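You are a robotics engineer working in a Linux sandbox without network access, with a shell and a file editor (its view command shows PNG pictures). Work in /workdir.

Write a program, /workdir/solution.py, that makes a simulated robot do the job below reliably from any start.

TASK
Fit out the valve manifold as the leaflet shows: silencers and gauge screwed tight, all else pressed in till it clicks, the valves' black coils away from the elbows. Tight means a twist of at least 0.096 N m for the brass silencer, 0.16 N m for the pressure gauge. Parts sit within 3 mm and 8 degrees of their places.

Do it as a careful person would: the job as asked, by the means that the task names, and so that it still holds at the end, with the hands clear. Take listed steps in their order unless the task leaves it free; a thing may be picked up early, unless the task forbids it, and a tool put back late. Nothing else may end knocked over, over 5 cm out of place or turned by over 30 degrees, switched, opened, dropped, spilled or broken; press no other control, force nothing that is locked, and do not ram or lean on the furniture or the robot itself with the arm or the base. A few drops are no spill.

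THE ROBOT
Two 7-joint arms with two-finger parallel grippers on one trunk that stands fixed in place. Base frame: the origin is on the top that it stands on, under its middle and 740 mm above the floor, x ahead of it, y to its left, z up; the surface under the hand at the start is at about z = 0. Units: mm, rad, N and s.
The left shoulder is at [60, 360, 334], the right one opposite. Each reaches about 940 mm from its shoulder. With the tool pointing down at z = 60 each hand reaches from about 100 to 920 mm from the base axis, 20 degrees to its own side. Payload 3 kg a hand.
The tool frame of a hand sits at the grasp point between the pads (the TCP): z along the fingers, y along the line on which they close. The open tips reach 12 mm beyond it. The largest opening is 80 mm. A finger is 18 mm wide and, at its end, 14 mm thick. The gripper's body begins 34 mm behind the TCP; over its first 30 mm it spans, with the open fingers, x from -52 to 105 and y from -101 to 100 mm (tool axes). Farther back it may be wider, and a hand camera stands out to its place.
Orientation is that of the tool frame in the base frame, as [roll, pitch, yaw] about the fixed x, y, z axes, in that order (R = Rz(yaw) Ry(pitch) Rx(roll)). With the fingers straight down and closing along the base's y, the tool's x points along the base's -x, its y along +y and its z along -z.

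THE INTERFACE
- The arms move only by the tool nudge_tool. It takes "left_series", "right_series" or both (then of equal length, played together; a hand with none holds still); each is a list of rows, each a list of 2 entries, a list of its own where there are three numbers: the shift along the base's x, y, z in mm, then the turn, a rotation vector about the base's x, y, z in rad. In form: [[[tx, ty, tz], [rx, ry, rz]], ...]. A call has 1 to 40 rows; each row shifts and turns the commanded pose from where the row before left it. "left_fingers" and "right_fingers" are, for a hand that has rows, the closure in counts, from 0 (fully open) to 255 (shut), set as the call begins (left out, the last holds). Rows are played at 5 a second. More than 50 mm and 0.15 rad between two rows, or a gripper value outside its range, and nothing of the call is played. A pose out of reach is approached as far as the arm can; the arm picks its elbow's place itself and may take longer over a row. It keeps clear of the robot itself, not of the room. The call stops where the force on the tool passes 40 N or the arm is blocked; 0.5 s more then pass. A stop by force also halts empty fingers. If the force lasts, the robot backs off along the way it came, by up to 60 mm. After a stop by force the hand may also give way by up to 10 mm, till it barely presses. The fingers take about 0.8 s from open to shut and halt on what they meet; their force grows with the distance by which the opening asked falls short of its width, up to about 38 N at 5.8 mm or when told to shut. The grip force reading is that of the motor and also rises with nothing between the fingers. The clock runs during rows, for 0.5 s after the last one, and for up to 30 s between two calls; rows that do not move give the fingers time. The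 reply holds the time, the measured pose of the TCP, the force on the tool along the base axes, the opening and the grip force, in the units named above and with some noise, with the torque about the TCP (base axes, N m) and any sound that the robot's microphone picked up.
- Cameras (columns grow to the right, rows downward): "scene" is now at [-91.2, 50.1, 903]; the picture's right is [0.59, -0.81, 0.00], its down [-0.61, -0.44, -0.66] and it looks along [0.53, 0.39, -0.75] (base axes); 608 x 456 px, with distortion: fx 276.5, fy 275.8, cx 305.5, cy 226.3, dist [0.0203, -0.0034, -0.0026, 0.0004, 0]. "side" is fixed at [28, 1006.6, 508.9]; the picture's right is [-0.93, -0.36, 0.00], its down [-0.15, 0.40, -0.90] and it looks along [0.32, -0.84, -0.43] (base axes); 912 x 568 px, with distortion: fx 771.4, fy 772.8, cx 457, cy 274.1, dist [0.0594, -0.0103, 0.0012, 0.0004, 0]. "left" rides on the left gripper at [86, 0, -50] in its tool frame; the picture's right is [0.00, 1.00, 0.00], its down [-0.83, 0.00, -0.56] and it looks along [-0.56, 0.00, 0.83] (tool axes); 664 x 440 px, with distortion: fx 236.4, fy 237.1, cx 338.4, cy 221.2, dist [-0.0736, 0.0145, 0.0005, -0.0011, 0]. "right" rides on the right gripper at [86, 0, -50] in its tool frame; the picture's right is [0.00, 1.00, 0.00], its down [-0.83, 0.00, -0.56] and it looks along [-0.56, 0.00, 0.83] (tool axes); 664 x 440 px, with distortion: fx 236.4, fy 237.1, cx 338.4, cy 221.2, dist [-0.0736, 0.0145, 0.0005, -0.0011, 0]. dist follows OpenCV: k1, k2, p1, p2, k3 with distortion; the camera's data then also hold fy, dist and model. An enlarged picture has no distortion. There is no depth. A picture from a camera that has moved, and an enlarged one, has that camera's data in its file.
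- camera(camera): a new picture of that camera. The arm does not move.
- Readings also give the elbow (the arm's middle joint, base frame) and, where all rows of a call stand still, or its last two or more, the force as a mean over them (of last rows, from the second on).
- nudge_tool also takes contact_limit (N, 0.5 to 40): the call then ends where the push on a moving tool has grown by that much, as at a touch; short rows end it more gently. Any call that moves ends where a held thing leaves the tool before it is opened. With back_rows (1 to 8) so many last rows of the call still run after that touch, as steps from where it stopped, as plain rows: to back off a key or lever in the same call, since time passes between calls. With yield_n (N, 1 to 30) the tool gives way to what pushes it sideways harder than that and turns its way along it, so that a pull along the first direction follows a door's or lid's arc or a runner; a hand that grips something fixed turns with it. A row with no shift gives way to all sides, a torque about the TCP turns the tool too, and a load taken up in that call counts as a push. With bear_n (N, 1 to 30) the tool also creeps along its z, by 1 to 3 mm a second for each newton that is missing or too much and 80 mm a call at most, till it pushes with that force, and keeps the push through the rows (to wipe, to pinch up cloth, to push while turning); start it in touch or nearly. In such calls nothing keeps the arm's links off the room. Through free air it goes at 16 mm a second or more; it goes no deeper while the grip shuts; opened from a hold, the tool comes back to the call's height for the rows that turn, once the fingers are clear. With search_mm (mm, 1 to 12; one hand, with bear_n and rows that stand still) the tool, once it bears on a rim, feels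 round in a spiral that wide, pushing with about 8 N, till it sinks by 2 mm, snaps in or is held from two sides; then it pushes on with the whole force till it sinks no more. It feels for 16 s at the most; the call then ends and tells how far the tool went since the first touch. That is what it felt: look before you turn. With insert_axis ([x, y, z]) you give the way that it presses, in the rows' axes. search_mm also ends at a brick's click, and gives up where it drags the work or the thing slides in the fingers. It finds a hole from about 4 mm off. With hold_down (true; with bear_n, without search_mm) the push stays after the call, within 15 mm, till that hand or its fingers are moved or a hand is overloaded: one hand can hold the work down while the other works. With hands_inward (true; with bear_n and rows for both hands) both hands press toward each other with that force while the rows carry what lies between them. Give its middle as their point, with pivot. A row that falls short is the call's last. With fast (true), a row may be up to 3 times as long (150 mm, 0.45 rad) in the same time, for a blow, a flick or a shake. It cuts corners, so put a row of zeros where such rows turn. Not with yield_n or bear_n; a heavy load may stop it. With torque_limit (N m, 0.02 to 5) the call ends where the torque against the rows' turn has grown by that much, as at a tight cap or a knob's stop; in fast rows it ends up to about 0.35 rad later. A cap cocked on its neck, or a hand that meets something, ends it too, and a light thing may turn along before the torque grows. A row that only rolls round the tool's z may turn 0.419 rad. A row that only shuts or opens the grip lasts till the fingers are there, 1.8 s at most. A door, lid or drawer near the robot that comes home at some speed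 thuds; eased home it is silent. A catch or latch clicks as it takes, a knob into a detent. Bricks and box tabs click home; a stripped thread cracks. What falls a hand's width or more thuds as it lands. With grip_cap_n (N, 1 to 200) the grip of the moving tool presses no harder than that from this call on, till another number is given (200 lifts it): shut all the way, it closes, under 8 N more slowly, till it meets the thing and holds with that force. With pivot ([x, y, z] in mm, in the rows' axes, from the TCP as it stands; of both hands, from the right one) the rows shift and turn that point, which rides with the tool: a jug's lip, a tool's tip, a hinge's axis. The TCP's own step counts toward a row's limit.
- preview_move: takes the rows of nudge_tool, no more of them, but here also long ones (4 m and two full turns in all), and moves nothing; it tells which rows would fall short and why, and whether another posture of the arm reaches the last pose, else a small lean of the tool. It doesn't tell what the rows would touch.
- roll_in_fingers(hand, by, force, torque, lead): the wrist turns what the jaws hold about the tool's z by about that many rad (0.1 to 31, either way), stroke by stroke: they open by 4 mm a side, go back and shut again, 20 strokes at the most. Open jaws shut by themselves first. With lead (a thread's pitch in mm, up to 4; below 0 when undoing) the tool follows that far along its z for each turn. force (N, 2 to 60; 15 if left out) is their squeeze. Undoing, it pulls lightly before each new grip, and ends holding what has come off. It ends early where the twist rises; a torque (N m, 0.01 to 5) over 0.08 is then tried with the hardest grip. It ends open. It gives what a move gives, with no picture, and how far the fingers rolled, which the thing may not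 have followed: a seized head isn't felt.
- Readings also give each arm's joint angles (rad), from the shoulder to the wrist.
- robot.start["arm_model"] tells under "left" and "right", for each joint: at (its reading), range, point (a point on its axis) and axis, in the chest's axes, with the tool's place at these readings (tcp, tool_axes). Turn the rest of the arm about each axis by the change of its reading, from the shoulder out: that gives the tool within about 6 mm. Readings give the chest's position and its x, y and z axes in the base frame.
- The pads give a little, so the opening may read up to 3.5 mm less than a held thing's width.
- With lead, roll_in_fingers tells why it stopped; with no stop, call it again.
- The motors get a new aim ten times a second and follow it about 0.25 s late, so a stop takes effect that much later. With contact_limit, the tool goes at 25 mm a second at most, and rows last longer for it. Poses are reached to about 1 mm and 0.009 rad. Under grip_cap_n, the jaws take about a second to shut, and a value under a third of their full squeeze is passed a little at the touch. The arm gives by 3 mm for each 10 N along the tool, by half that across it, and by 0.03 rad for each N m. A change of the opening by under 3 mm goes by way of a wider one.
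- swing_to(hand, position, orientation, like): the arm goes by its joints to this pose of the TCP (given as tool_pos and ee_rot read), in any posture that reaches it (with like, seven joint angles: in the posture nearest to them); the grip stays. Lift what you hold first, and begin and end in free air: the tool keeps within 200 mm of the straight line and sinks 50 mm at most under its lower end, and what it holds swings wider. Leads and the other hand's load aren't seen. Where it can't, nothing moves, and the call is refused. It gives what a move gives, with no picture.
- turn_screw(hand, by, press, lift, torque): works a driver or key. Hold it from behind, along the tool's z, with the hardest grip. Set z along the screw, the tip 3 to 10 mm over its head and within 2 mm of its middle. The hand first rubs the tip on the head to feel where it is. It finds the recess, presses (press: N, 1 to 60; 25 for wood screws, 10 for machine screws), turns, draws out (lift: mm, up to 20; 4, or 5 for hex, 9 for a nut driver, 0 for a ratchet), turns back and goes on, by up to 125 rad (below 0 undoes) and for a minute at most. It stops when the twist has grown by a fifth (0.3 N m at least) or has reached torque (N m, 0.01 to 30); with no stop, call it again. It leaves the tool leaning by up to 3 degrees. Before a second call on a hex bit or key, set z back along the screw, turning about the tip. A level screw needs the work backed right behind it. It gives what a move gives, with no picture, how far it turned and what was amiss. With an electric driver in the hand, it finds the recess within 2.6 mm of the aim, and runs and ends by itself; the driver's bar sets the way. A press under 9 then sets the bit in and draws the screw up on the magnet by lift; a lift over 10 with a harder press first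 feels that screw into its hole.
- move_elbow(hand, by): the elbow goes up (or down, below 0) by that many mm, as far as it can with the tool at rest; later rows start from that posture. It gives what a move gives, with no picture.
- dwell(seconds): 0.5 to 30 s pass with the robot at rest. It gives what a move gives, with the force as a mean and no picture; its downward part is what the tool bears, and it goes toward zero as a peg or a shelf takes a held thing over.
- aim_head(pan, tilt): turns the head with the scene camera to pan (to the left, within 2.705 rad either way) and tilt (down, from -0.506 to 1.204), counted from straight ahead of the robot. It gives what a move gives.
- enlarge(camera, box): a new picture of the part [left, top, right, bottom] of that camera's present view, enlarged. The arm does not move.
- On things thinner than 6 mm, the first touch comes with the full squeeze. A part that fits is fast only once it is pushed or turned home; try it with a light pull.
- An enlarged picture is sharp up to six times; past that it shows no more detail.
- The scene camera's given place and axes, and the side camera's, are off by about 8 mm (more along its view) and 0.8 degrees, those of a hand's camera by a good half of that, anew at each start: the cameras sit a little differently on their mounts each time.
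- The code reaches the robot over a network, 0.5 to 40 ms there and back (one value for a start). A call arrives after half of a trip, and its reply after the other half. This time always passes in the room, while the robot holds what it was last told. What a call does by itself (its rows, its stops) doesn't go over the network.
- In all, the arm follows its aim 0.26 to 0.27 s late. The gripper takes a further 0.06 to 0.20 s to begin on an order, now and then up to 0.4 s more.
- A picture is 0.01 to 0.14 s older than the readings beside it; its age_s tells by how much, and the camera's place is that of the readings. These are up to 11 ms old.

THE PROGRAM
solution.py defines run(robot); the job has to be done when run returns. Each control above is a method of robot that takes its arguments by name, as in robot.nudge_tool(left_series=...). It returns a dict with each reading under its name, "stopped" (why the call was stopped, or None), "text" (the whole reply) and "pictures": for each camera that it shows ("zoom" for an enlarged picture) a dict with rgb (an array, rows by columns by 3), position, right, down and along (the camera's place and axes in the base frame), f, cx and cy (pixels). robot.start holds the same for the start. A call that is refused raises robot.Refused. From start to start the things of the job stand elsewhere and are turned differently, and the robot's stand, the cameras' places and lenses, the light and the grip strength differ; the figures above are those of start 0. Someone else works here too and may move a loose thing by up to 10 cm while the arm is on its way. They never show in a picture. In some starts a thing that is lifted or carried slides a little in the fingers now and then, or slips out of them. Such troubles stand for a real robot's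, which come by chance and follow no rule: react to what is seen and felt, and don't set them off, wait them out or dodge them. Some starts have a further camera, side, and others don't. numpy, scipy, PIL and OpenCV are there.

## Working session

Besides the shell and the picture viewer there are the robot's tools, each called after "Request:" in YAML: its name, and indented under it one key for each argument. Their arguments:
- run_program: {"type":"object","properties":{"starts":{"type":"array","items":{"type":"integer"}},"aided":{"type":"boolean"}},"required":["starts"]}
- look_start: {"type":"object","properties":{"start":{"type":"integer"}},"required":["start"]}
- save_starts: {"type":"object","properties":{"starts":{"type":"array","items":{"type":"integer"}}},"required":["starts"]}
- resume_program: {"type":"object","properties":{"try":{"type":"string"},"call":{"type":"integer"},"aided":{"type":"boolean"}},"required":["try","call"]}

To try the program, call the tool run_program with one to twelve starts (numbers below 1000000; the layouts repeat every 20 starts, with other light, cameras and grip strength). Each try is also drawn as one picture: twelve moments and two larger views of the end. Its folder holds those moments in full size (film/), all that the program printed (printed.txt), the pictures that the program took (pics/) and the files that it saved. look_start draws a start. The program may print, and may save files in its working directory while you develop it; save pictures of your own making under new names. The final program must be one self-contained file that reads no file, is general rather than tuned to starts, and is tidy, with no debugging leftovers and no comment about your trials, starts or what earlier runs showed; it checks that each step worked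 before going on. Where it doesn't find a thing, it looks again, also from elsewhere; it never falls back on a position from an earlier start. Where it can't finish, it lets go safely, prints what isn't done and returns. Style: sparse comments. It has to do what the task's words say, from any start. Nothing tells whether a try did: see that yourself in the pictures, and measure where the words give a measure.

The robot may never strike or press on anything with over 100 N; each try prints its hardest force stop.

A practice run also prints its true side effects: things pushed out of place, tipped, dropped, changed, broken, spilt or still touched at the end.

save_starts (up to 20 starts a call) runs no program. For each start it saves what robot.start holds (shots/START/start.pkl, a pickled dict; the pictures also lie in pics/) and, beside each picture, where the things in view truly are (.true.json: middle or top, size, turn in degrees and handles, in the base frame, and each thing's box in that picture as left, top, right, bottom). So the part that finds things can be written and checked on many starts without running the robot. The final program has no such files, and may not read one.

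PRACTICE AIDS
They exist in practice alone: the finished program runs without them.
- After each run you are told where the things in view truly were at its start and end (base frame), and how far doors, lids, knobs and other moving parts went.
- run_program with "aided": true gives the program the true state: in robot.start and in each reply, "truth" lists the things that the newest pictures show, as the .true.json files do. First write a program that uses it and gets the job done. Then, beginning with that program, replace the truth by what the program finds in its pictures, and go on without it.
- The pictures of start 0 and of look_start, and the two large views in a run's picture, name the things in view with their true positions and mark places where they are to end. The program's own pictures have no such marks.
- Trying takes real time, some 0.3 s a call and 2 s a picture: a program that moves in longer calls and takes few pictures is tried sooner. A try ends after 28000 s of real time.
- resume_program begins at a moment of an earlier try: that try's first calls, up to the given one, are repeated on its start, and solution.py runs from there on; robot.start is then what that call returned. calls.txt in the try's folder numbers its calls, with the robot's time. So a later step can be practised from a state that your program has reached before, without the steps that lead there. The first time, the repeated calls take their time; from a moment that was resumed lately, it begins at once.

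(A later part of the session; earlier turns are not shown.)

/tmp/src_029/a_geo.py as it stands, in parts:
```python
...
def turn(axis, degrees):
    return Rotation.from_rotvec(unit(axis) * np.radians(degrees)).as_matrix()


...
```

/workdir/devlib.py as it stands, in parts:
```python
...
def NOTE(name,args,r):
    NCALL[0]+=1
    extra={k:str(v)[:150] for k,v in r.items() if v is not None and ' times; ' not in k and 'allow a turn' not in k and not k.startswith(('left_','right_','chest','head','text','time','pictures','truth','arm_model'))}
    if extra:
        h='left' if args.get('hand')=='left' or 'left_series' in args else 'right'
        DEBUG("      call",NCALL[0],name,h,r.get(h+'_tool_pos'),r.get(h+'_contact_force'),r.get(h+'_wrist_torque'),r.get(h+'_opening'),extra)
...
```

```bash
cd /workdir && grep -n "elbow\|searched\|lowered\|pressed\|insert\|glance\|held " runs/030_start50/debug.txt | tail -75 | cut -c1-170
```

```text
132:1764 #122 [c405]  pressed [-0.5 -2.2 19.2] -0.63 True
134:1774 #123 [c410]  ahead elbow 12.01 inf
137:1811 #126    held 1.32 1.31 [-0.5  1.  -0.5 -0.2  0.3  0. ] [-0.4  1.4 -0.6 -0.3  1.2 -0.1]
138:1811 #126 [c425] held blanking module [300.5 384.7  83.4] t0.3 y139 1.32 55.20
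140:1811 #126 [c425] insert right 0.21 65.00 0.32 [15.02  0.21 14.65]
141:1842 #127 [c432]  glance 1.02 1.41 [-0.3 -0.2  0.3  0.1  0.2 -0.1]
142:1855 #129    held 1.27 1.24 [-0.3  0.1  0.5  0.   0.6 -0.1] [-0.5  0.1  0.6 -0.   2.  -0.2]
143:1855 #129 [c436] held blanking module [264.4 141.   81.4] t0.8 y-0 1.27 55.20
145:1855 #129 [c436] insert right 0.23 65.00 0.92 [14.95  0.67 15.1 ]
146:1866 #130 [c440]  glance 1.04 1.03 [ 0.1  0.  -0.  -0.  -0.1  0.1]
148:1871 #130 [c443]  lowered 2.80 [ 0.7 -1.1  0. ]
149:1876 #130 [c444]  searched 7.00 [1.5 0.3 6. ] [-0.  -0.2  5.   0.2  0.1 -0. ] {'yield_n': 1}
151:1882 #130 [c445]  pressed [-0.5  0.3 18.6] -0.40 True
153:1892 #131 [c450]  ahead elbow 12.01 inf
156:1923 #134    held 1.39 1.37 [ 0.5  0.5 -0.7  0.1 -0.4 -0.2] [ 0.4  0.6 -0.8  0.  -1.6 -0.3]
157:1923 #134 [c464] held green valve [319.4 313.1  95.4] t1.2 y-34 1.39 55.90
159:1924 #134 [c464] insert right 0.28 65.00 0.42 [14.58 -0.67 24.66]
160:1940 #135 [c469]  glance 1.62 1.51 [-0.  -0.1 -0.  -0.1 -0.3 -0.5]
162:1947 #135 [c472]  lowered 1.56 [ 0.2  0.9 -0.7]
163:1951 #135 [c473]  searched 6.96 [1.3 0.8 5.7] [ 0.5 -0.4  5.   0.1 -0.3  0.1] {'yield_n': 1}
165:1955 #135 [c474]  pressed [ 0.5  0.8 16. ] -0.16 True
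167:1978 #136 [c479] pick elbow [294.6 -79.5  18.7] t0.2 y142 right 2.62 14 27.00 0.25 False False
169:2010 #139    held 1.50 1.41 [-1.3 -0.2 -0.3 -0.3  0.1  0.2] [-1.7 -0.1  0.1 -1.7 -1.3 -1.1]
170:2010 #139 [c493] held elbow [295.  -80.2  85.5] t0.5 y142 1.50 12.40
172:2011 #139 [c493] insert right 0.50 18.50 0.07 [ 0.44 -0.04 26.41]
173:2032 #140 [c500]  glance 1.28 1.59 [-0.6 -0.2  0.7  0.3  0.1  0.1]
174:2044 #142    held 1.59 1.60 [ 0.4  0.3  0.5  0.3 -0.1 -8.1] [ 0.3  0.3  0.5  0.6 -0.1 -8.2]
175:2044 #142 [c504] held elbow [213.4 212.4  85.7] t0.4 y8 1.59 12.90
177:2044 #142 [c504] insert right 0.52 18.50 0.26 [ 0.09  0.38 26.88]
178:2058 #143 [c509]  glance 1.43 1.43 [-0.  -0.   0.  -0.1  0.   0.1]
180:2065 #143 [c512]  lowered 4.88 [-0.8  0.2  0.6]
182:2071 #143 [c513]  pressed [-0.9 -0.8 18.2] -0.38 True
183:2080 #144 [c518]  judged elbow [212.5 212.3  31.5] t0.0 y-0 1.54 0.49 [False False] True
184:2086 #144 [c518] pick elbow [329.8  94.9  19.3] t0.8 y-168 right 2.65 14 27.00 14.23 False False
186:2123 #147    held 1.36 1.34 [-0.2  0.1  0.2  0.   0.6 -0.1] [-0.2  0.1  0.1  0.3  1.1 -0.3]
187:2123 #147 [c532] held elbow [330.2  95.7  85.2] t0.2 y-168 1.36 12.80
189:2123 #147 [c532] insert right 2.75 18.50 14.27 [-0.2   0.38 22.1 ]
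190:2150 #147 elbow: no free way for the arm
192:2179 #149    held 1.41 1.42 [ 0.4  0.2  0.4 -0.1  0.3 -0.4] [ 0.4  0.2  0.4 -0.2  0.5 -1. ]
193:2179 #149 [c541] held elbow [329.8  95.8  84.9] t0.2 y-167 1.41 12.80
195:2181 #149 [c541] insert right 6.88 18.50 13.99 [-0.54  0.53 22.4 ]
196:2213 #149 elbow: no free way for the arm
198:2245 #151    held 1.24 1.21 [-0.2 -0.3 -0.9  0.1 -0.1  0.4] [-0.1 -0.5 -1.   0.4  0.   0.6]
199:2245 #151 [c548] held elbow [330.2  95.6  85.7] t0.0 y-168 1.24 12.80
201:2265 #152 [c554]  glance 1.27 1.40 [-0.5  0.1  0.2  0.  -0.1 -0. ]
203:2295 #154  seen elbow [219.5 -92.6  18. ] t0.3 y-89 1.62 2
204:2303 #154 [c568] pick elbow [219.5 -92.6  18. ] t0.3 y-89 left 3.55 14 27.00 0.29 False False
206:2332 #157    held 1.35 1.34 [-0.  -0.1 -1.2  0.2 -0.4 -0.1] [-0.  -0.2 -1.2  0.5 -0.6 -0.3]
207:2332 #157 [c582] held elbow [219.1 -92.7  86.5] t0.4 y-89 1.35 12.80
209:2332 #157 [c582] insert left 2.57 18.50 0.43 [-0.85  0.14 21.55]
211:2360 #158 [c591]  glance 1.14 1.22 [-0.4  0.   0.2  0.2 -0.  -0.3]
213:2365 #158 [c594]  lowered 1.05 [ 1.8 -0.5  0.5]
214:2369 #158 [c595]  searched 8.65 [-0.1 -0.9  6.5] [ 1.5 -0.5  5.4 -0.   0.1 -0. ] {'yield_n': 1}
216:2375 #158 [c596]  pressed [ 2.1  0.6 17.1] -0.15 True
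217:2382 #159 [c601]  judged elbow [212.8 176.4  30.8] t0.0 y8 1.54 -0.21 [False  True] True
218:2401 #161 [c610]  judged elbow [212.9 176.4  31.9] t0.0 y6 1.48 0.90 [False False] True
219:2403 #161 [c610] pick elbow [517.2 -74.1  19.4] t0.5 y-157 right 6.22 14 27.00 15.41 False False
221:2433 #164    held 1.42 1.43 [-0.3  0.4  0.2  0.7  0.5 -0.5] [-0.3  0.4  0.2  1.6  0.7 -0.2]
222:2433 #164 [c624] held elbow [518.1 -74.   85.6] t1.1 y-157 1.42 12.80
224:2433 #164 [c624] insert right 3.20 23.00 15.60 [ 6.65 -0.77 25.49]
225:2457 #165 [c630]  glance 1.35 1.49 [-0.7 -0.   0.6 -0.1  0.2  0.1]
227:2463 #165 [c633]  lowered 1.09 [ 0.1 -0.2  1.2]
228:2467 #165 [c634]  searched 8.99 [ 0.8 -1.2  8.4] [ 0.2 -0.8  5.   0.1  0.1 -0.1] {'yield_n': 1}
230:2472 #165 [c635]  pressed [-1.4 -0.7 19.6] -0.19 True
231:2480 #166 [c640]  judged elbow [212.7 104.1  31. ] t0.0 y2 1.31 0.01 [False False] True
234:2520 #169    held 1.59 1.66 [-1.   0.8 -0.3  0.6  0.  -0. ] [-0.8  0.9 -0.5  2.3 -3.6 -0.2]
235:2520 #169 [c655] held plug [ 483.8 -147.    85.8] t5.0 y1 1.66 14.50
237:2521 #169 [c655] insert right 1.75 20.50 4.03 [-0.76  1.2  21.76]
238:2540 #170 [c662]  glance 1.31 1.61 [-0.1  0.  -0.2 -0.1 -0.1 -0. ]
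240:2545 #170 [c665]  lowered 0.76 [ 0.  -0.5  0.3]
241:2548 #170 [c666]  searched 7.76 [0.3 0.6 7.3] [-0.2 -0.1  6.2  0.1  0.  -0.1] {'yield_n': 1}
243:2551 #170 [c667]  pressed [ 0.  -1.7 20.6] 0.64 True
250:2589 #175 [c680]  judged elbow [213.1 176.5  31.9] t0.0 y6 1.20 0.94 [False False] True
251:2591 #175 [c680]  judged elbow [212.9 212.4  31.6] t0.0 y-1 1.18 0.63 [False False] True
252:2593 #175 [c680]  judged elbow [213.2 104.5  31.4] t0.0 y-1 1.14 0.40 [False False] True
```

```bash
cd /workdir && W=210 ./dg 030_start52 60 130 | grep -v "ahead\|  held \|hover" 
```

```text
1133 #68       call 189 swing_to left [536.8, 294.0, 210.8] [-0.5, -0.8, -2.0] [0.0, 0.05, 0.02] 17.70 {'stops so far': '1, the hardest at 40 N'}
1137 #68       call 190 swing_to left [440.3, 95.3, 197.1] [-0.1, 0.3, -0.5] [0.02, 0.0, 0.05] 17.70 {'stops so far': '1, the hardest at 40 N'}
1140 #68       call 191 swing_to left [279.7, 99.8, 99.7] [0.5, 0.7, -0.5] [0.02, -0.01, 0.01] 17.70 {'stops so far': '1, the hardest at 40 N'}
1141 #69 [c192]  glance 1.00 0.96 [ 0.2  0.1 -0.1 -0.2  0.1 -0.2]
1145 #69       call 193 nudge_tool left [278.7, 100.2, 67.8] [-0.5, 0.3, -1.0] [-0.03, -0.03, 0.02] 17.70 {'stops so far': '1, the hardest at 40 N'}
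1151 #69       call 194 nudge_tool left [279.4, 100.1, 33.0] [0.4, 0.0, -1.2] [0.01, -0.02, 0.04] 17.70 {'stopped': "stopped in row 14 (left hand): LIMIT's line, as far along as t", 'stops so far': '1, the hard
1152 #69       call 195 nudge_tool left [279.5, 100.1, 33.0] [-0.1, 0.4, 0.0] [0.01, 0.01, 0.02] 17.70 {'stops so far': '1, the hardest at 40 N'}
1153 #69       call 196 nudge_tool left [279.5, 100.1, 32.9] [0.0, 0.1, -0.1] [-0.02, -0.01, 0.01] 27.90 {'stops so far': '1, the hardest at 40 N'}
1154 #69       call 197 nudge_tool left [279.9, 100.1, 68.0] [-0.5, -0.2, 0.6] [0.01, -0.03, 0.02] 27.90 {'stops so far': '1, the hardest at 40 N'}
1155 #69       call 198 nudge_tool left [279.9, 100.3, 78.3] [-0.1, -0.4, 0.0] [0.04, 0.0, 0.02] 27.90 {'stops so far': '1, the hardest at 40 N'}
1157 #69       call 199 swing_to left [332.3, 51.8, 191.9] [-0.2, -0.1, -0.2] [0.03, 0.01, 0.03] 27.90 {'stops so far': '1, the hardest at 40 N'}
1158 #69       call 200 swing_to left [343.7, 40.5, 154.3] [-0.3, 0.2, -0.6] [0.02, 0.02, -0.02] 27.90 {'stops so far': '1, the hardest at 40 N'}
1162 #70       call 202 swing_to left [244.6, 75.3, 153.6] [-0.4, 0.0, 0.6] [-0.03, 0.0, 0.03] 27.90 {'stops so far': '1, the hardest at 40 N'}
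1165 #71  seen blue valve [279.4 100.6  26.7] t1.1 y-179 1.50 2
1192 #71 [c203] pick silencer [321.1 174.8  22.1] t0.6 y-29 left 3.22 18 31.00 0.63 False False
1204 #71       call 204 nudge_tool left [244.6, 75.2, 153.8] [-0.8, 0.5, -0.2] [0.01, 0.0, -0.01] 31.00 {'stops so far': '1, the hardest at 40 N'}
1209 #71       call 205 swing_to left [418.1, 167.4, 167.2] [-0.5, -0.4, -0.3] [-0.04, -0.04, 0.01] 31.00 {'stops so far': '1, the hardest at 40 N'}
1210 #71       call 206 swing_to left [320.7, 174.4, 79.3] [-1.1, 0.1, 0.9] [-0.04, -0.03, -0.01] 31.00 {'stops so far': '1, the hardest at 40 N'}
1213 #72       call 208 nudge_tool left [321.7, 175.0, 66.6] [-0.1, 0.0, -0.6] [-0.01, 0.04, 0.01] 31.00 {'stops so far': '1, the hardest at 40 N'}
1215 #72       call 209 nudge_tool left [320.4, 175.3, 30.6] [0.6, -0.1, -0.1] [-0.02, -0.01, 0.01] 31.00 {'stops so far': '1, the hardest at 40 N'}
1216 #72       call 210 nudge_tool left [320.4, 175.5, 30.5] [-0.1, -0.5, -0.2] [-0.06, 0.04, 0.02] 17.00 {'stops so far': '1, the hardest at 40 N'}
1219 #72       call 211 nudge_tool left [320.5, 176.1, 66.5] [-0.5, -0.2, -0.7] [0.03, 0.04, -0.01] 17.00 {'stops so far': '1, the hardest at 40 N'}
1220 #72       call 212 nudge_tool left [320.3, 176.3, 78.4] [0.0, 0.6, -0.3] [-0.03, -0.02, 0.05] 17.00 {'stops so far': '1, the hardest at 40 N'}
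1222 #72       call 213 nudge_tool left [321.8, 176.2, 97.6] [-0.8, -0.1, -1.0] [-0.01, -0.02, 0.03] 17.00 {'stops so far': '1, the hardest at 40 N'}
1226 #72       call 214 swing_to right [533.1, -113.6, 846.0] [0.3, 0.4, -0.2] [-0.01, 0.02, 0.0] 79.80 {'stops so far': '1, the hardest at 40 N'}
1229 #72       call 215 swing_to right [462.2, -9.9, 215.5] [0.8, -0.6, 0.0] [0.01, -0.04, -0.04] 79.80 {'stops so far': '1, the hardest at 40 N'}
1233 #74 [c217] held silencer [321.6 176.1  88.7] t0.7 y-29 1.49 17.00
1234 #74 [c217] onward 1.82 inf
1234 #74 [c217] insert left 1.82 27.00 1.45 [ 0.23 -0.37 22.75]
1240 #74       call 218 swing_to right [502.2, 45.0, 614.7] [0.3, 1.7, 0.1] [-0.03, -0.02, 0.01] 79.80 {'stops so far': '1, the hardest at 40 N'}
1242 #74       call 219 swing_to right [329.5, -360.6, 1069.1] [0.0, -0.1, 0.8] [0.03, 0.0, -0.01] 79.80 {'stops so far': '1, the hardest at 40 N'}
1251 #74       call 220 swing_to left [395.2, 135.1, 149.9] [0.3, 1.6, -0.3] [-0.02, -0.02, -0.03] 17.00 {'stops so far': '1, the hardest at 40 N'}
1253 #74       call 221 swing_to left [450.0, 201.1, 187.0] [0.3, 0.2, 0.3] [-0.02, -0.01, -0.01] 17.00 {'stops so far': '1, the hardest at 40 N'}
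1255 #74       call 222 swing_to left [486.4, 280.5, 221.9] [-0.1, 0.0, -0.5] [0.0, -0.01, -0.01] 17.00 {'stops so far': '1, the hardest at 40 N'}
1258 #74       call 223 swing_to left [502.1, 366.3, 251.4] [0.1, 0.6, -0.3] [0.01, 0.01, 0.01] 17.00 {'stops so far': '1, the hardest at 40 N'}
1261 #74       call 224 swing_to left [498.7, 452.3, 277.7] [-0.1, 0.5, -0.9] [-0.02, 0.01, -0.01] 17.00 {'stops so far': '1, the hardest at 40 N'}
1263 #74       call 225 swing_to left [389.0, 487.3, 164.6] [-0.2, 0.2, -0.6] [0.0, -0.03, 0.03] 17.00 {'stops so far': '1, the hardest at 40 N'}
1265 #74       call 226 swing_to left [275.9, 458.9, 99.2] [0.2, 0.2, -0.6] [-0.03, 0.02, -0.03] 17.00 {'stops so far': '1, the hardest at 40 N'}
1267 #75 [c227]  glance 1.58 1.44 [ 0.2 -0.   0.1  0.1 -0.1  0. ]
1268 #75       call 228 nudge_tool left [274.7, 458.5, 83.0] [0.2, 0.8, -0.2] [0.0, -0.01, 0.02] 17.00 {'stops so far': '1, the hardest at 40 N'}
1271 #75       call 229 nudge_tool left [275.9, 458.5, 61.7] [1.3, 0.3, -0.6] [0.02, 0.02, -0.03] 17.00 {'stops so far': '1, the hardest at 40 N'}
1274 #75       call 230 nudge_tool left [276.8, 458.7, 52.6] [0.6, -0.5, -0.9] [-0.05, -0.09, -0.02] 17.00 {'stopped': "stopped in row 6 (left hand): LIMIT's line, as far along as th", 'stops so far': '1, the h
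1274 #75 [c230]  lowered 5.15 [ 0.6 -0.5 -0.9]
1278 #75       call 231 nudge_tool left [276.8, 458.7, 52.5] [-0.3, 0.7, 5.2] [-0.03, -0.08, 0.01] 17.00 {'stops so far': '1, the hardest at 40 N'}
1278 #75 [c231]  pressed [-0.3  0.7  5.2] 3.75 False
1279 #75       call 232 nudge_tool left [276.8, 458.9, 53.6] [-0.1, -0.7, 0.1] [-0.02, 0.01, 0.03] 17.00 {'stops so far': '1, the hardest at 40 N'}
1337 #75       call 233 roll_in_fingers left [275.9, 459.7, 53.0] [-0.7, 0.3, -0.7] [-0.01, -0.02, -0.01] 28.30 {'stops so far': '1, the hardest at 40 N', 'fingers rolled': '16.93', 'strokes': '6'}
1392 #75       call 234 roll_in_fingers left [275.9, 458.4, 53.7] [0.5, -0.6, -0.3] [0.0, -0.05, 0.01] 28.20 {'stopped': 'the twist at the wrist rose to the torque asked for', 'stops so far': '1, the hardest at
1393 #75       call 235 nudge_tool left [275.8, 458.4, 53.7] [0.5, 0.3, 0.3] [-0.01, 0.02, 0.01] 28.20 {'stops so far': '1, the hardest at 40 N'}
1395 #75       call 236 nudge_tool left [275.8, 458.8, 89.0] [0.2, 0.8, 0.3] [-0.05, 0.02, 0.03] 28.20 {'stops so far': '1, the hardest at 40 N'}
1396 #75       call 237 nudge_tool left [275.6, 458.7, 104.7] [-1.2, -0.9, -0.5] [0.01, -0.01, 0.01] 28.20 {'stops so far': '1, the hardest at 40 N'}
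1398 #76 [c238]  judged silencer [275.9 459.4  39.7] t0.0 y6 1.61 -0.26 [False False] True
1410 #76 [c238] pick gauge [412.3 101.7  21.8] t1.2 y7 right 0.21 42 55.00 1.19 False False
1424 #76       call 239 swing_to left [573.0, 393.9, 214.3] [1.7, 0.6, -0.2] [0.01, 0.01, -0.03] 28.20 {'stops so far': '1, the hardest at 40 N'}
1425 #76       call 240 swing_to left [593.0, 120.5, 438.3] [0.2, 0.0, 0.2] [0.0, 0.03, 0.0] 28.20 {'stops so far': '1, the hardest at 40 N'}
1428 #76       call 241 swing_to left [305.8, 250.3, 1069.5] [-0.1, 0.6, 0.4] [0.01, -0.01, 0.0] 28.20 {'stops so far': '1, the hardest at 40 N'}
1428 #76       call 242 nudge_tool right [329.8, -360.0, 1068.6] [-0.1, 0.0, 0.2] [-0.04, 0.0, 0.02] 55.20 {'stops so far': '1, the hardest at 40 N'}
1432 #76       call 243 swing_to right [586.5, -61.3, 650.0] [-0.8, 0.5, 0.7] [-0.02, -0.01, -0.01] 55.20 {'stops so far': '1, the hardest at 40 N'}
1435 #76       call 244 swing_to right [411.9, 101.9, 83.1] [-0.2, 0.2, 0.5] [0.01, 0.02, 0.03] 55.20 {'stops so far': '1, the hardest at 40 N'}
1437 #77       call 246 nudge_tool right [411.8, 101.9, 70.1] [-0.5, -0.5, -0.1] [0.0, 0.0, -0.01] 55.20 {'stops so far': '1, the hardest at 40 N'}
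1439 #77       call 247 nudge_tool right [412.2, 102.6, 35.7] [0.1, 0.1, 0.2] [0.01, 0.02, 0.02] 55.20 {'stops so far': '1, the hardest at 40 N'}
1441 #77       call 248 nudge_tool right [412.2, 102.7, 35.8] [0.7, -1.0, 0.5] [0.02, 0.02, 0.0] 41.30 {'stops so far': '1, the hardest at 40 N'}
1443 #77       call 249 nudge_tool right [412.3, 103.1, 70.6] [0.4, 0.1, -0.4] [-0.02, 0.01, 0.02] 41.30 {'stops so far': '1, the hardest at 40 N'}
1444 #77       call 250 nudge_tool right [411.7, 102.9, 83.1] [0.0, -0.1, -0.2] [-0.02, 0.0, 0.01] 41.30 {'stops so far': '1, the hardest at 40 N'}
1446 #77       call 251 nudge_tool right [412.1, 102.6, 103.0] [0.2, -0.2, -0.1] [0.01, 0.01, -0.01] 41.30 {'stops so far': '1, the hardest at 40 N'}
1452 #77       call 252 swing_to left [441.9, 144.4, 731.6] [-0.3, -0.4, -0.3] [0.02, 0.01, -0.02] 28.20 {'stops so far': '1, the hardest at 40 N'}
1456 #77       call 253 swing_to left [468.2, 259.7, 189.3] [-0.6, 0.6, 0.7] [0.0, -0.02, -0.01] 28.20 {'stops so far': '1, the hardest at 40 N'}
1460 #79 [c255] held gauge [412.3 102.5  89.2] t0.4 y8 1.65 41.30
1461 #79 [c255] onward 0.15 inf
1461 #79 [c255] insert right 0.15 51.00 0.68 [-0.26  0.09 26.43]
1467 #79       call 256 swing_to left [584.7, 217.2, 548.6] [0.4, 0.8, 0.2] [0.0, -0.04, 0.02] 28.20 {'stops so far': '1, the hardest at 40 N'}
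1471 #79       call 257 swing_to left [307.6, 249.6, 1069.4] [0.7, 0.9, 0.3] [-0.01, 0.01, 0.02] 28.20 {'stops so far': '1, the hardest at 40 N'}
1474 #79       call 258 swing_to right [450.2, 156.4, 205.8] [0.1, -0.1, -0.4] [0.02, -0.02, -0.05] 41.30 {'stops so far': '1, the hardest at 40 N'}
1476 #79       call 259 swing_to right [249.7, 247.4, 103.0] [-0.6, -0.1, -0.7] [-0.01, 0.01, -0.03] 41.30 {'stops so far': '1, the hardest at 40 N'}
1478 #80 [c260]  glance 1.42 1.67 [ 0.2  0.2 -0.4 -0.3 -0.1 -0. ]
1479 #80       call 261 nudge_tool right [250.3, 247.0, 88.3] [0.2, 1.0, -0.7] [-0.02, 0.0, -0.03] 41.30 {'stops so far': '1, the hardest at 40 N'}
1481 #80       call 262 nudge_tool right [249.6, 247.2, 65.0] [0.2, -0.5, -0.7] [0.0, 0.0, 0.02] 41.30 {'stops so far': '1, the hardest at 40 N'}
1484 #80       call 263 nudge_tool right [250.1, 247.1, 58.3] [0.4, -0.9, 0.5] [0.02, 0.03, 0.0] 41.30 {'stopped': "stopped in row 6 (right hand): LIMIT's line, as far along as t", 'stops so far': '1, the harde
1484 #80 [c263]  lowered 3.13 [ 0.4 -0.9  0.5]
1489 #80       call 264 nudge_tool right [250.1, 247.1, 58.3] [0.9, -1.8, 5.4] [-0.05, 0.09, 0.05] 41.30 {'stops so far': '1, the hardest at 40 N'}
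1489 #80 [c264]  pressed [ 0.9 -1.8  5.4] 5.87 False
1490 #80       call 265 nudge_tool right [250.1, 247.1, 58.3] [0.7, 3.7, 1.4] [-0.03, 0.11, -0.01] 41.30 {'stops so far': '1, the hardest at 40 N'}
1555 #80       call 266 roll_in_fingers right [250.2, 246.9, 54.1] [0.4, -0.1, -0.2] [0.0, -0.04, -0.01] 63.70 {'stops so far': '1, the hardest at 40 N', 'fingers rolled': '17.977', 'strokes': '6'}
1611 #80       call 267 roll_in_fingers right [249.9, 247.1, 52.5] [-0.4, -0.5, -0.4] [0.0, 0.07, 0.02] 63.80 {'stopped': 'the twist at the wrist rose to the torque asked for', 'stops so far': '1, the hardest a
1613 #80       call 268 nudge_tool right [249.9, 247.1, 52.5] [0.4, -0.1, -0.1] [0.02, 0.0, -0.01] 63.80 {'stops so far': '1, the hardest at 40 N'}
1614 #80       call 269 nudge_tool right [249.7, 246.4, 87.3] [0.3, -1.1, -0.6] [0.03, 0.0, 0.01] 63.80 {'stops so far': '1, the hardest at 40 N'}
1615 #80       call 270 nudge_tool right [249.9, 246.2, 102.5] [-0.3, 0.6, 0.8] [0.01, 0.0, -0.03] 63.80 {'stops so far': '1, the hardest at 40 N'}
1617 #81 [c271]  judged gauge [249.8 246.8  38.2] t0.0 y-9 1.10 -0.30 [False False] True
1621 #81 [c271] pick blue valve [279.4 100.6  26.7] t1.1 y-179 right 3.25 56.00 69.00 1.14 False False
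1624 #81       call 272 nudge_tool right [249.8, 246.4, 102.5] [-0.4, -0.1, 0.1] [0.02, 0.01, -0.01] 68.90 {'stops so far': '1, the hardest at 40 N'}
1628 #81       call 273 swing_to right [280.0, 100.6, 86.8] [-0.5, 0.1, -0.5] [-0.02, 0.02, -0.01] 68.90 {'stops so far': '1, the hardest at 40 N'}
1630 #82       call 275 nudge_tool right [280.5, 100.7, 75.4] [0.2, -0.9, -0.5] [0.02, 0.04, 0.03] 68.90 {'stops so far': '1, the hardest at 40 N'}
1632 #82       call 276 nudge_tool right [279.4, 100.1, 39.3] [-0.7, 0.7, -0.4] [-0.03, -0.01, 0.01] 68.90 {'stops so far': '1, the hardest at 40 N'}
1633 #82       call 277 nudge_tool right [279.4, 100.1, 39.3] [-0.8, 0.2, -0.8] [-0.01, 0.01, -0.01] 55.60 {'stops so far': '1, the hardest at 40 N'}
1636 #82       call 278 nudge_tool right [280.6, 99.6, 75.0] [0.0, -0.2, 0.1] [0.02, -0.03, 0.0] 55.60 {'stops so far': '1, the hardest at 40 N'}
1638 #82       call 279 nudge_tool right [280.4, 99.7, 86.4] [0.4, -0.4, -1.1] [0.03, 0.02, 0.01] 55.60 {'stops so far': '1, the hardest at 40 N'}
1639 #82       call 280 nudge_tool right [280.5, 100.1, 107.9] [0.0, -0.6, -0.6] [-0.02, -0.01, 0.05] 55.60 {'stops so far': '1, the hardest at 40 N'}
1643 #82       call 281 swing_to left [557.8, 166.4, 630.9] [0.4, 0.0, -0.3] [0.0, -0.02, -0.01] 28.20 {'stops so far': '1, the hardest at 40 N'}
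1646 #82       call 282 swing_to left [389.2, 228.3, 195.6] [0.4, 1.0, -0.6] [0.01, 0.01, 0.01] 28.20 {'stops so far': '1, the hardest at 40 N'}
1651 #84 [c284] held blue valve [280.7  99.7  95. ] t0.3 y-178 1.48 55.60
1652 #84 [c284] onward inf inf
1653 #84 [c284] put 0.36 [279.52  99.72  39.64]
1659 #84       call 285 swing_to left [555.5, 163.0, 630.9] [-0.2, -0.3, 0.0] [-0.04, -0.02, 0.0] 28.20 {'stops so far': '1, the hardest at 40 N'}
1662 #84       call 286 swing_to left [306.3, 250.3, 1070.1] [0.2, 0.8, 0.1] [0.01, 0.02, -0.01] 28.20 {'stops so far': '1, the hardest at 40 N'}
1672 #84       call 287 swing_to right [404.2, 77.4, 193.8] [-0.1, 0.8, -1.1] [0.02, -0.01, 0.0] 55.60 {'stops so far': '1, the hardest at 40 N'}
1678 #84       call 288 swing_to right [344.6, 107.6, 163.6] [0.6, 0.1, -0.1] [0.03, -0.05, 0.0] 55.60 {'stops so far': '1, the hardest at 40 N'}
1684 #84       call 289 swing_to right [293.0, 131.1, 142.4] [0.0, 0.4, -1.0] [0.0, 0.01, 0.01] 55.60 {'stops so far': '1, the hardest at 40 N'}
1685 #84       call 290 swing_to right [279.1, 99.3, 106.7] [0.3, -0.1, -0.8] [-0.02, -0.04, 0.01] 55.60 {'stops so far': '1, the hardest at 40 N'}
1687 #85 [c291]  glance 1.61 1.52 [ 0.2  0.1 -0.1  0.1 -0.2  0.3]
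1690 #85       call 292 nudge_tool right [279.8, 99.7, 75.2] [0.1, 0.9, 0.5] [-0.05, 0.01, 0.01] 55.60 {'stops so far': '1, the hardest at 40 N'}
1695 #85       call 293 nudge_tool right [280.4, 99.4, 39.5] [0.8, 0.7, 0.7] [-0.04, -0.01, -0.02] 55.60 {'stopped': "stopped in row 14 (right hand): LIMIT's line, as far along as ", 'stops so far': '1, the har
1697 #85       call 294 nudge_tool right [280.4, 99.4, 39.5] [0.4, 0.2, 1.2] [0.0, -0.04, -0.02] 55.60 {'stops so far': '1, the hardest at 40 N'}
1698 #85       call 295 nudge_tool right [280.4, 99.4, 39.4] [0.0, -0.2, 0.2] [0.03, 0.02, -0.02] 65.80 {'stops so far': '1, the hardest at 40 N'}
1699 #85       call 296 nudge_tool right [279.5, 99.6, 72.9] [-0.4, -0.9, 0.0] [0.0, 0.0, -0.01] 65.80 {'stops so far': '1, the hardest at 40 N'}
1701 #85       call 297 nudge_tool right [279.3, 100.2, 80.1] [0.1, 0.1, -1.1] [0.01, 0.0, 0.01] 65.80 {'stops so far': '1, the hardest at 40 N'}
1702 #85       call 298 swing_to right [247.0, 99.2, 149.2] [0.0, -0.3, 0.3] [-0.02, -0.01, 0.0] 65.80 {'stops so far': '1, the hardest at 40 N'}
1706 #86       call 300 swing_to right [281.1, 65.5, 149.1] [-0.1, -0.7, 0.3] [-0.01, 0.0, -0.03] 65.80 {'stops so far': '1, the hardest at 40 N'}
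1709 #87  seen blue valve [281.  100.   26.4] t1.6 y-90 1.58 2
1712 #87 [c301] pick blue valve [281.  100.   26.4] t1.6 y-90 right 2.93 56.00 69.00 1.64 False False
1716 #87       call 302 nudge_tool right [281.0, 65.5, 149.0] [-0.3, -0.4, -0.1] [0.02, 0.0, 0.01] 68.60 {'stops so far': '1, the hardest at 40 N'}
1718 #87       call 303 swing_to right [280.3, 100.1, 86.5] [0.3, -1.0, 0.2] [0.0, 0.01, -0.01] 68.60 {'stops so far': '1, the hardest at 40 N'}
```

```bash
cd /workdir && sed -i "s/k.startswith(('left_','right_'/k.startswith(('stops so far','left_','right_'/" devlib.py && cat > dg <<'E'
#!/bin/bash
# dg run [from] [count]
grep -v "hints\| times; \|allow a turn.*}$\|swing dev\| {'stops so far': '[^']*'}$" runs/$1/debug.txt | sed 's/; the commanded pose [^'"'"']*//; s/the force on the tool changed by as much as was asked/LIMIT/' | cut -c1-${W:-200} | tail -n +${2:-1} | head -${3:-60}
E
grep -n -B6 -A3 "40 N" runs/030_start52/debug.txt | head -14 | cut -c1-330; echo ...; W=190 ./dg 030_start52 1 400 | grep -v "ahead\|  held \|hover\|glance" | awk '/c301\]/,/c661\]/'
```

```text
30-751 #63 [c150] refused left [ 0.09 -0.01  0.33  2.34  1.87 -0.18  0.23] [-1.04 -0.02  1.34  2.18  2.65 -0.37  0.07] 2 [-0.   -0.46  0.    0.96  0.    1.29  0.  ] swing_to was refused: it found no way there; nothing moved
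31-753 #63   swing dev left [-0.48 -0.01  0.83  2.26  2.26 -0.28  0.15] [ 0.56  0.   -0.56  0.01 -0.03 -0.01  0.03]
32-756 #63   swing dev left [-1.04 -0.02  1.34  2.18  2.65 -0.37  0.07] [ 1.12  0.01 -1.1   0.01 -0.05 -0.    0.05]
33-765 #64 [c155]  glance 1.39 1.53 [-1.1  0.1  0.3 -0.1 -0.1 -0. ]
34-771 #64       call 158 nudge_tool left [223.1, 459.1, 61.1] [-0.4, 0.0, 0.2] [0.0, 0.0, 0.0] 16.80 {'stopped': "stopped in row 5 (left hand): the force on the tool changed by as much as was asked; the commanded pose now lies on the row's line, as far along as th", 'stopped in row 5 (left hand)': "the force on the tool changed
35-771 #64 [c158]  lowered 1.58 [-0.4  0.   0.2]
36:777 #64       call 159 nudge_tool left [223.8, 459.1, 54.7] [0.0, -1.1, 1.7] [-0.01, -0.02, 0.01] 16.80 {'stopped': 'stopped in row 13 (left hand): the force on the tool passed its limit at 40 N (the readings are from after the stop); the commanded pose is now the me', 'stops so far': '1, the hardest at 40 N', 'stopped in row
37-777 #64 [c159]  searched 7.98 [ 0.  -1.1  1.7] [ 1.  -0.1  1.   0.5  0.1  0.2] {'yield_n': 1}
38:783 #64       call 160 nudge_tool left [224.0, 459.1, 55.6] [-0.7, 0.5, 0.4] [-0.03, -0.01, 0.0] 16.80 {'stops so far': '1, the hardest at 40 N'}
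39-783 #64 [c160]  pressed [-0.7  0.5  0.4] 1.92 False
40:784 #64       call 161 nudge_tool left [224.0, 459.1, 55.7] [1.2, -1.2, -1.7] [-0.02, -0.02, 0.02] 16.80 {'stops so far': '1, the hardest at 40 N'}
41:852 #64       call 162 roll_in_fingers left [223.6, 459.2, 54.8] [0.3, 0.3, -0.4] [-0.01, -0.02, 0.06] 28.00 {'stops so far': '1, the hardest at 40 N', 'fingers rolled': '7.505', 'strokes': '7'}
42:912 #64       call 163 roll_in_fingers left [224.0, 458.9, 56.1] [-0.1, 0.9, -0.1] [-0.01, 0.04, -0.02] 28.60 {'stops so far': '1, the hardest at 40 N', 'fingers rolled': '7.156', 'strokes': '7'}
43:983 #64       call 164 roll_in_fingers left [224.0, 458.7, 55.7] [-0.6, 0.5, 0.2] [0.0, -0.02, 0.01] 28.30 {'stops so far': '1, the hardest at 40 N', 'fingers rolled': '7.33', 'strokes': '7'}
...
1712 #87 [c301] pick blue valve [281.  100.   26.4] t1.6 y-90 right 2.93 56.00 69.00 1.64 False False
1740 #90 [c314] held blue valve [280.  100.2  94.2] t0.8 y-92 1.49 55.60
1740 #90 [c314] onward inf inf
1741 #90 [c314] put 0.67 [279.71 100.44  39.6 ]
1772 #91       call 322 nudge_tool right [279.5, 100.6, 39.3] [0.5, 0.6, -0.9] [0.03, -0.02, 0.0] 55.60 {'stopped': "stopped in row 14 (right hand): LIMIT's line, as far along as ", 'stops s
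1787 #93  seen blue valve [280.2  99.9  26.3] t1.8 y91 1.52 2
1791 #93 [c330] pick blue valve [280.2  99.9  26.3] t1.8 y91 right 2.99 56.00 69.00 1.75 False False
1821 #96 [c343] held blue valve [280.3  98.9  95.9] t1.4 y91 1.32 55.90
1821 #96 [c343] onward 2.21 inf
1821 #96 [c343] insert right 2.21 65.00 0.59 [15.44  0.57 27.3 ]
1847 #96 [c347] refused right [ 0.72  0.84  0.61  0.73 -0.87  1.31 -0.04] [ 0.98  1.35  0.9   0.72 -0.91  1.33 -0.03] 2 [ 0.41 -0.45  0.    0.94  0.01  1.3  -0.01] swing_to was refused: it f
1850 #96 [c348] refused right [ 0.85  1.09  0.73  0.73 -0.87  1.31 -0.04] [ 0.98  1.35  0.9   0.72 -0.91  1.33 -0.03] 1 [ 0.41 -0.45  0.    0.94  0.01  1.3  -0.01] swing_to was refused: it f
1852 #96 [c349] refused right [ 0.94  1.2   0.74  0.72 -0.81  1.31 -0.05] [ 0.98  1.35  0.9   0.72 -0.91  1.33 -0.03] 0 [ 0.41 -0.45  0.    0.95  0.01  1.3  -0.01] swing_to was refused: it f
1866 #97       call 354 nudge_tool right [264.5, 413.8, 63.4] [-0.2, 1.3, 1.0] [0.03, -0.06, -0.06] 55.90 {'stopped': "stopped in row 7 (right hand): LIMIT's line, as far along as t", 'stops
1866 #97 [c354]  lowered 1.90 [-0.2  1.3  1. ]
1871 #97 [c355]  searched 6.80 [-1.4  1.4  6.4] [ 0.1  0.1  5.2 -0.  -0.1 -0.4] {'yield_n': 1}
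1877 #97       call 356 nudge_tool right [264.4, 413.5, 53.0] [1.4, -1.4, 18.7] [0.11, 0.02, 0.0] 55.90 {'heard': 'snap', 'stops so far': '1, the hardest at 40 N'}
1877 #97 [c356]  pressed [ 1.4 -1.4 18.7] -0.30 True
1886 #98 [c361]  judged blue valve [264.  413.9  40.3] t0.0 y0 1.62 -0.73 [False False] True
1890 #98 [c361] pick orange valve [433.9 631.5  27.5] t1.4 y-67 left 11.37 18.00 31.00 1.41 False False
1935 #101 [c379] held orange valve [432.7 632.   93.7] t0.4 y-67 1.19 17.60
1936 #101 [c379] onward inf inf
1936 #101 [c379] put 0.82 [286.29  96.96  34.15]
1976 #102       call 389 nudge_tool left [286.0, 96.7, 33.5] [0.1, 0.1, -0.4] [0.03, 0.02, 0.0] 17.60 {'stopped': "stopped in row 14 (left hand): LIMIT's line, as far along as t", 'stops so 
1992 #104  seen orange valve [280.7  98.8  25.7] t1.7 y-30 1.44 2
1996 #104 [c398] pick orange valve [280.7  98.8  25.7] t1.7 y-30 left 5.05 56.00 69.00 1.73 False False
2026 #107 [c412] held orange valve [280.6  98.5  94.7] t1.0 y-29 1.30 55.60
2026 #107 [c412] onward 4.52 inf
2026 #107 [c412] insert left 4.52 65.00 1.20 [14.48  0.25 20.16]
2045 #107 [c415] refused left [ 0.96 -0.19 -0.6   2.71 -1.25 -0.04 -0.22] [ 0.75  0.03 -1.09  2.73 -2.65 -0.36  0.87] 2 [ 0.   -0.46  0.    0.96  0.    1.29 -0.  ] swing_to was refused: it f
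2064 #108       call 422 nudge_tool left [265.3, 377.1, 56.7] [-1.2, -0.2, 1.0] [-0.07, 0.03, 0.04] 55.60 {'stopped': "stopped in row 8 (left hand): LIMIT's line, as far along as th", 'stops
2064 #108 [c422]  lowered 1.46 [-1.2 -0.2  1. ]
2067 #108       call 423 nudge_tool left [264.5, 376.6, 53.9] [-0.7, -0.1, 1.3] [-0.03, 0.01, 0.02] 55.60 {'left hand out of reach, approached as far as the arm can': "row 3 (row 3: the arm 
2067 #108 [c423]  searched 4.26 [-0.7 -0.1  1.3] [ 1.1 -0.8  7.7 -0.1 -0.1 -0.1] {'yield_n': 1}
2068 #108       call 424 nudge_tool left [264.2, 376.5, 53.3] [0.0, -0.3, 2.5] [-0.01, 0.01, -0.03] 55.60 {'left hand out of reach, approached as far as the arm can': "row 1 (row 1: the arm 
2068 #108 [c424]  pressed [ 0.  -0.3  2.5] 7.14 False
2075 #108       call 425 nudge_tool left [264.3, 377.0, 45.4] [0.3, 1.4, 32.8] [-0.01, 0.07, -0.07] 55.60 {'heard': 'snap', 'stops so far': '1, the hardest at 40 N'}
2075 #108 [c425]  pressed [ 0.3  1.4 32.8] -0.76 True
2084 #109 [c430]  judged orange valve [265.3 376.7  42.8] t0.1 y2 1.29 1.87 [False False] True
2086 #109 [c430] pick blanking module [404.3 500.7  23.5] t0.7 y-1 left 4.40 56.00 69.00 0.73 False False
2126 #112 [c444] held blanking module [403.2 500.8  81. ] t0.5 y-1 1.23 54.90
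2127 #112 [c444] onward 3.64 inf
2127 #112 [c444] insert left 3.64 65.00 0.34 [14.98  0.48 14.58]
2148 #112 [c447] refused left [ 0.12 -0.15 -0.21  2.78 -0.64  0.08 -1.16] [ 0.71 -0.06 -0.78  2.75 -1.64 -0.13 -0.07] 2 [ 0.02 -0.45 -0.    0.95 -0.02  1.3   0.01] swing_to was refused: it f
2153 #112 [c449] refused left [ 0.63 -0.06 -0.7   2.76 -1.63 -0.13 -0.08] [ 1.31  0.03 -1.35  2.72 -2.64 -0.34  1.02] 2 [ 0.02 -0.45 -0.    0.95 -0.02  1.3   0.01] swing_to was refused: it f
2165 #113       call 454 nudge_tool left [263.7, 342.3, 87.2] [-0.2, 0.4, -0.2] [0.0, 0.0, -0.02] 54.90 {'left hand out of reach, approached as far as the arm can': "row 1 (row 1: the arm wo
2165 #113 blanking module: the hand did not get there: None
2165 #113 [c454] TROUBLE the hand did not get there: None 
2180 #115 [c459] held blanking module [264.  341.4  75.2] t0.2 y0 1.12 54.90
2181 #115 [c459] onward 7.69 inf
2181 #115 [c459] insert left 7.69 65.00 0.45 [14.93  0.61 14.8 ]
2202 #116       call 467 nudge_tool left [263.7, 342.2, 85.6] [0.3, 0.0, -1.6] [-0.01, 0.0, 0.01] 54.90 {'left hand out of reach, approached as far as the arm can': "row 1 (row 1: the arm wo
2202 #116 blanking module: the hand did not get there: None
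2202 #116 [c467] TROUBLE the hand did not get there: None 
2216 #118 [c473] held blanking module [263.1 342.2  74.2] t0.3 y-0 1.06 54.90
2217 #118 [c473] put 0.89 [279.86 100.25  26.45]
2235 #118 [c478] refused left [ 1.27  0.14 -1.28  2.73 -2.79 -0.39  1.23] [ 0.99  0.03 -0.59  2.82 -1.4  -0.06  1.05] 2 [ 0.01 -0.45 -0.    0.96 -0.01  1.3   0.  ] swing_to was refused: it f
2256 #119       call 485 nudge_tool left [280.1, 99.7, 26.7] [0.6, 0.2, 0.5] [-0.03, -0.01, 0.01] 54.90 {'stopped': "stopped in row 14 (left hand): LIMIT's line, as far along as t", 'stops s
2272 #121  seen blanking module [280.6 100.1  15.2] t0.7 y90 1.68 2
2278 #121 [c494] pick blanking module [280.6 100.1  15.2] t0.7 y90 left 5.20 56.00 64.00 0.72 False False
2316 #124 [c508] held blanking module [280.6  99.8  82. ] t1.1 y90 1.49 55.00
2316 #124 [c508] onward 3.39 inf
2316 #124 [c508] insert left 3.39 65.00 0.58 [15.47  0.19 14.83]
2338 #124 [c512] refused left [ 0.31 -0.08  0.3   2.4   1.34 -0.05 -1.57] [ 0.01 -0.11  0.47  2.15  2.   -0.19 -1.2 ] 2 [ 0.   -0.45  0.    0.96 -0.    1.29 -0.  ] swing_to was refused: it f
2342 #124 [c514] refused left [ 0.07 -0.11  0.41  2.16  1.96 -0.19 -1.17] [-0.3  -0.14  0.64  1.9   2.65 -0.32 -0.84] 2 [ 0.   -0.45  0.    0.96 -0.    1.29 -0.  ] swing_to was refused: it f
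2368 #127 [c523] held blanking module [263.7 341.3  82. ] t0.2 y0 1.26 55.00
2368 #127 [c523] onward 3.41 inf
2368 #127 [c523] insert left 3.41 65.00 0.56 [15.59  0.17 14.92]
2391 #128       call 532 nudge_tool left [264.4, 341.1, 50.9] [-1.8, -0.5, 1.1] [0.02, 0.04, 0.03] 55.00 {'stopped': "stopped in row 6 (left hand): LIMIT's line, as far along as th", 'stops 
2391 #128 [c532]  lowered 2.02 [-1.8 -0.5  1.1]
2395 #128 [c533]  searched 7.72 [-0.7  0.1 -0.5] [-0.2 -0.2  4.3  0.  -0.   0. ] {'yield_n': 1}
2400 #128       call 534 nudge_tool left [264.3, 341.4, 40.5] [1.7, -4.0, 35.5] [0.0, 0.06, -0.01] 55.00 {'heard': 'snap', 'stops so far': '1, the hardest at 40 N'}
2400 #128 [c534]  pressed [ 1.7 -4.  35.5] -0.42 True
2410 #129 [c539]  judged blanking module [263.8 341.3  33.3] t0.0 y-0 0.93 4.21 [ True False] True
2429 #131 [c548]  judged blanking module [264.2 340.9  33.6] t0.0 y-0 1.13 4.54 [ True False] True
2430 #131 [c548] fasten blanking module [264.2 340.9  33.6] t0.0 y-0 right 0.06
2440 #131 [c552]  pressed [-1.3 -1.4 23. ] 0.30 False
2445 #131 [c553]  pressed [-1.  -0.3 29.7] 0.30 False
2452 #132 [c557]  judged blanking module [264.1 340.7  28.7] t0.0 y0 0.95 -0.36 [False False] False
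2453 #132 [c557] fasten blanking module [264.1 340.7  28.7] t0.0 y0 right 2.06
2463 #132 [c561]  pressed [-0.7 -0.2 23. ] 0.30 False
2468 #132 [c562]  pressed [-0.7 -0.3 29.7] 0.30 False
2476 #133 [c566]  judged blanking module [264.1 340.3  29. ] t0.0 y-0 0.93 -0.10 [False False] True
2480 #133 [c566] pick green valve [195.8 587.3  26.4] t0.8 y-13 left 4.66 18.00 31.00 30.74 False False
2517 #136 [c583] held green valve [197.1 586.7  94.1] t1.1 y-13 1.58 17.60
2517 #136 [c583] onward 1.89 inf
2517 #136 [c583] insert left 1.89 27.00 31.10 [31.52 -0.52 35.63]
2540 #137       call 591 nudge_tool left [281.1, 304.2, 71.2] [-0.5, -0.5, -1.1] [0.02, -0.02, 0.04] 17.60 {'stopped': "stopped in row 6 (left hand): LIMIT's line, as far along as th", 'stop
2540 #137 [c591]  lowered 2.43 [-0.5 -0.5 -1.1]
2545 #137 [c592]  searched 7.33 [1.7 2.1 6.9] [ 0.9 -0.4  4.7  0.2  0.5  0.1] {'yield_n': 1}
2549 #137       call 593 nudge_tool left [281.9, 304.5, 61.1] [-1.4, -0.3, 18.7] [-0.12, 0.07, -0.01] 17.60 {'heard': 'snap', 'stops so far': '1, the hardest at 40 N'}
2549 #137 [c593]  pressed [-1.4 -0.3 18.7] -0.53 True
2554 #138 [c598]  judged green valve [264.5 305.1  40.3] t0.0 y0 1.39 -0.69 [False False] True
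2569 #138 [c598] pick elbow [266.5 173.5  18.8] t0.2 y104 right 11.02 14 27.00 0.17 False False
2610 #141 [c615] held elbow [267.2 173.9  85.5] t0.4 y104 1.18 13.00
2612 #141 [c615] onward inf inf
2613 #141 [c615] put 0.00 [282.6  104.25  27.03]
2639 #142       call 622 nudge_tool right [282.0, 104.1, 27.2] [-0.1, -0.2, 0.8] [0.0, 0.02, 0.0] 13.00 {'stopped': "stopped in row 14 (right hand): LIMIT's line, as far along as ", 'stops s
2653 #144  seen elbow [280.4 102.   18.8] t0.2 y60 1.59 2
2668 #144 [c630] pick elbow [320.2 299.8  19.3] t0.5 y-60 right 13.08 14 27.00 0.48 False False
2692 #145 [c640] refused left [-0.13 -0.27  0.09  1.76  0.24  1.23 -0.97] [-0.71 -0.08  0.22  2.57  0.47  1.16 -1.94] 2 [ 1.26  0.75 -0.09  1.55  0.08  0.83 -0.94] swing_to was refused: it f
2693 #145 [c641] refused left [-0.38 -0.17  0.12  2.17  0.35  1.19 -1.46] [-0.71 -0.08  0.22  2.57  0.47  1.16 -1.94] 1 [ 1.26  0.75 -0.09  1.55  0.08  0.83 -0.94] swing_to was refused: it f
2695 #145 [c642] refused left [-0.54 -0.13  0.16  2.38  0.41  1.17 -1.7 ] [-0.71 -0.08  0.22  2.57  0.47  1.16 -1.94] 0 [ 1.26  0.75 -0.09  1.55  0.08  0.83 -0.94] swing_to was refused: it f
2702 #147 [c645] held elbow [320.9 299.7  84.3] t0.5 y-60 1.05 12.40
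2703 #147 [c645] onward inf inf
2703 #147 [c645] put 0.93 [495.91  79.94  41.2 ]
2744 #150  seen elbow [490.2  79.9  18.8] t0.3 y0 1.62 2
2760 #150 [c661] pick elbow [280.4 102.   18.8] t0.2 y60 right 17.03 14 27.00 0.24 False False
```

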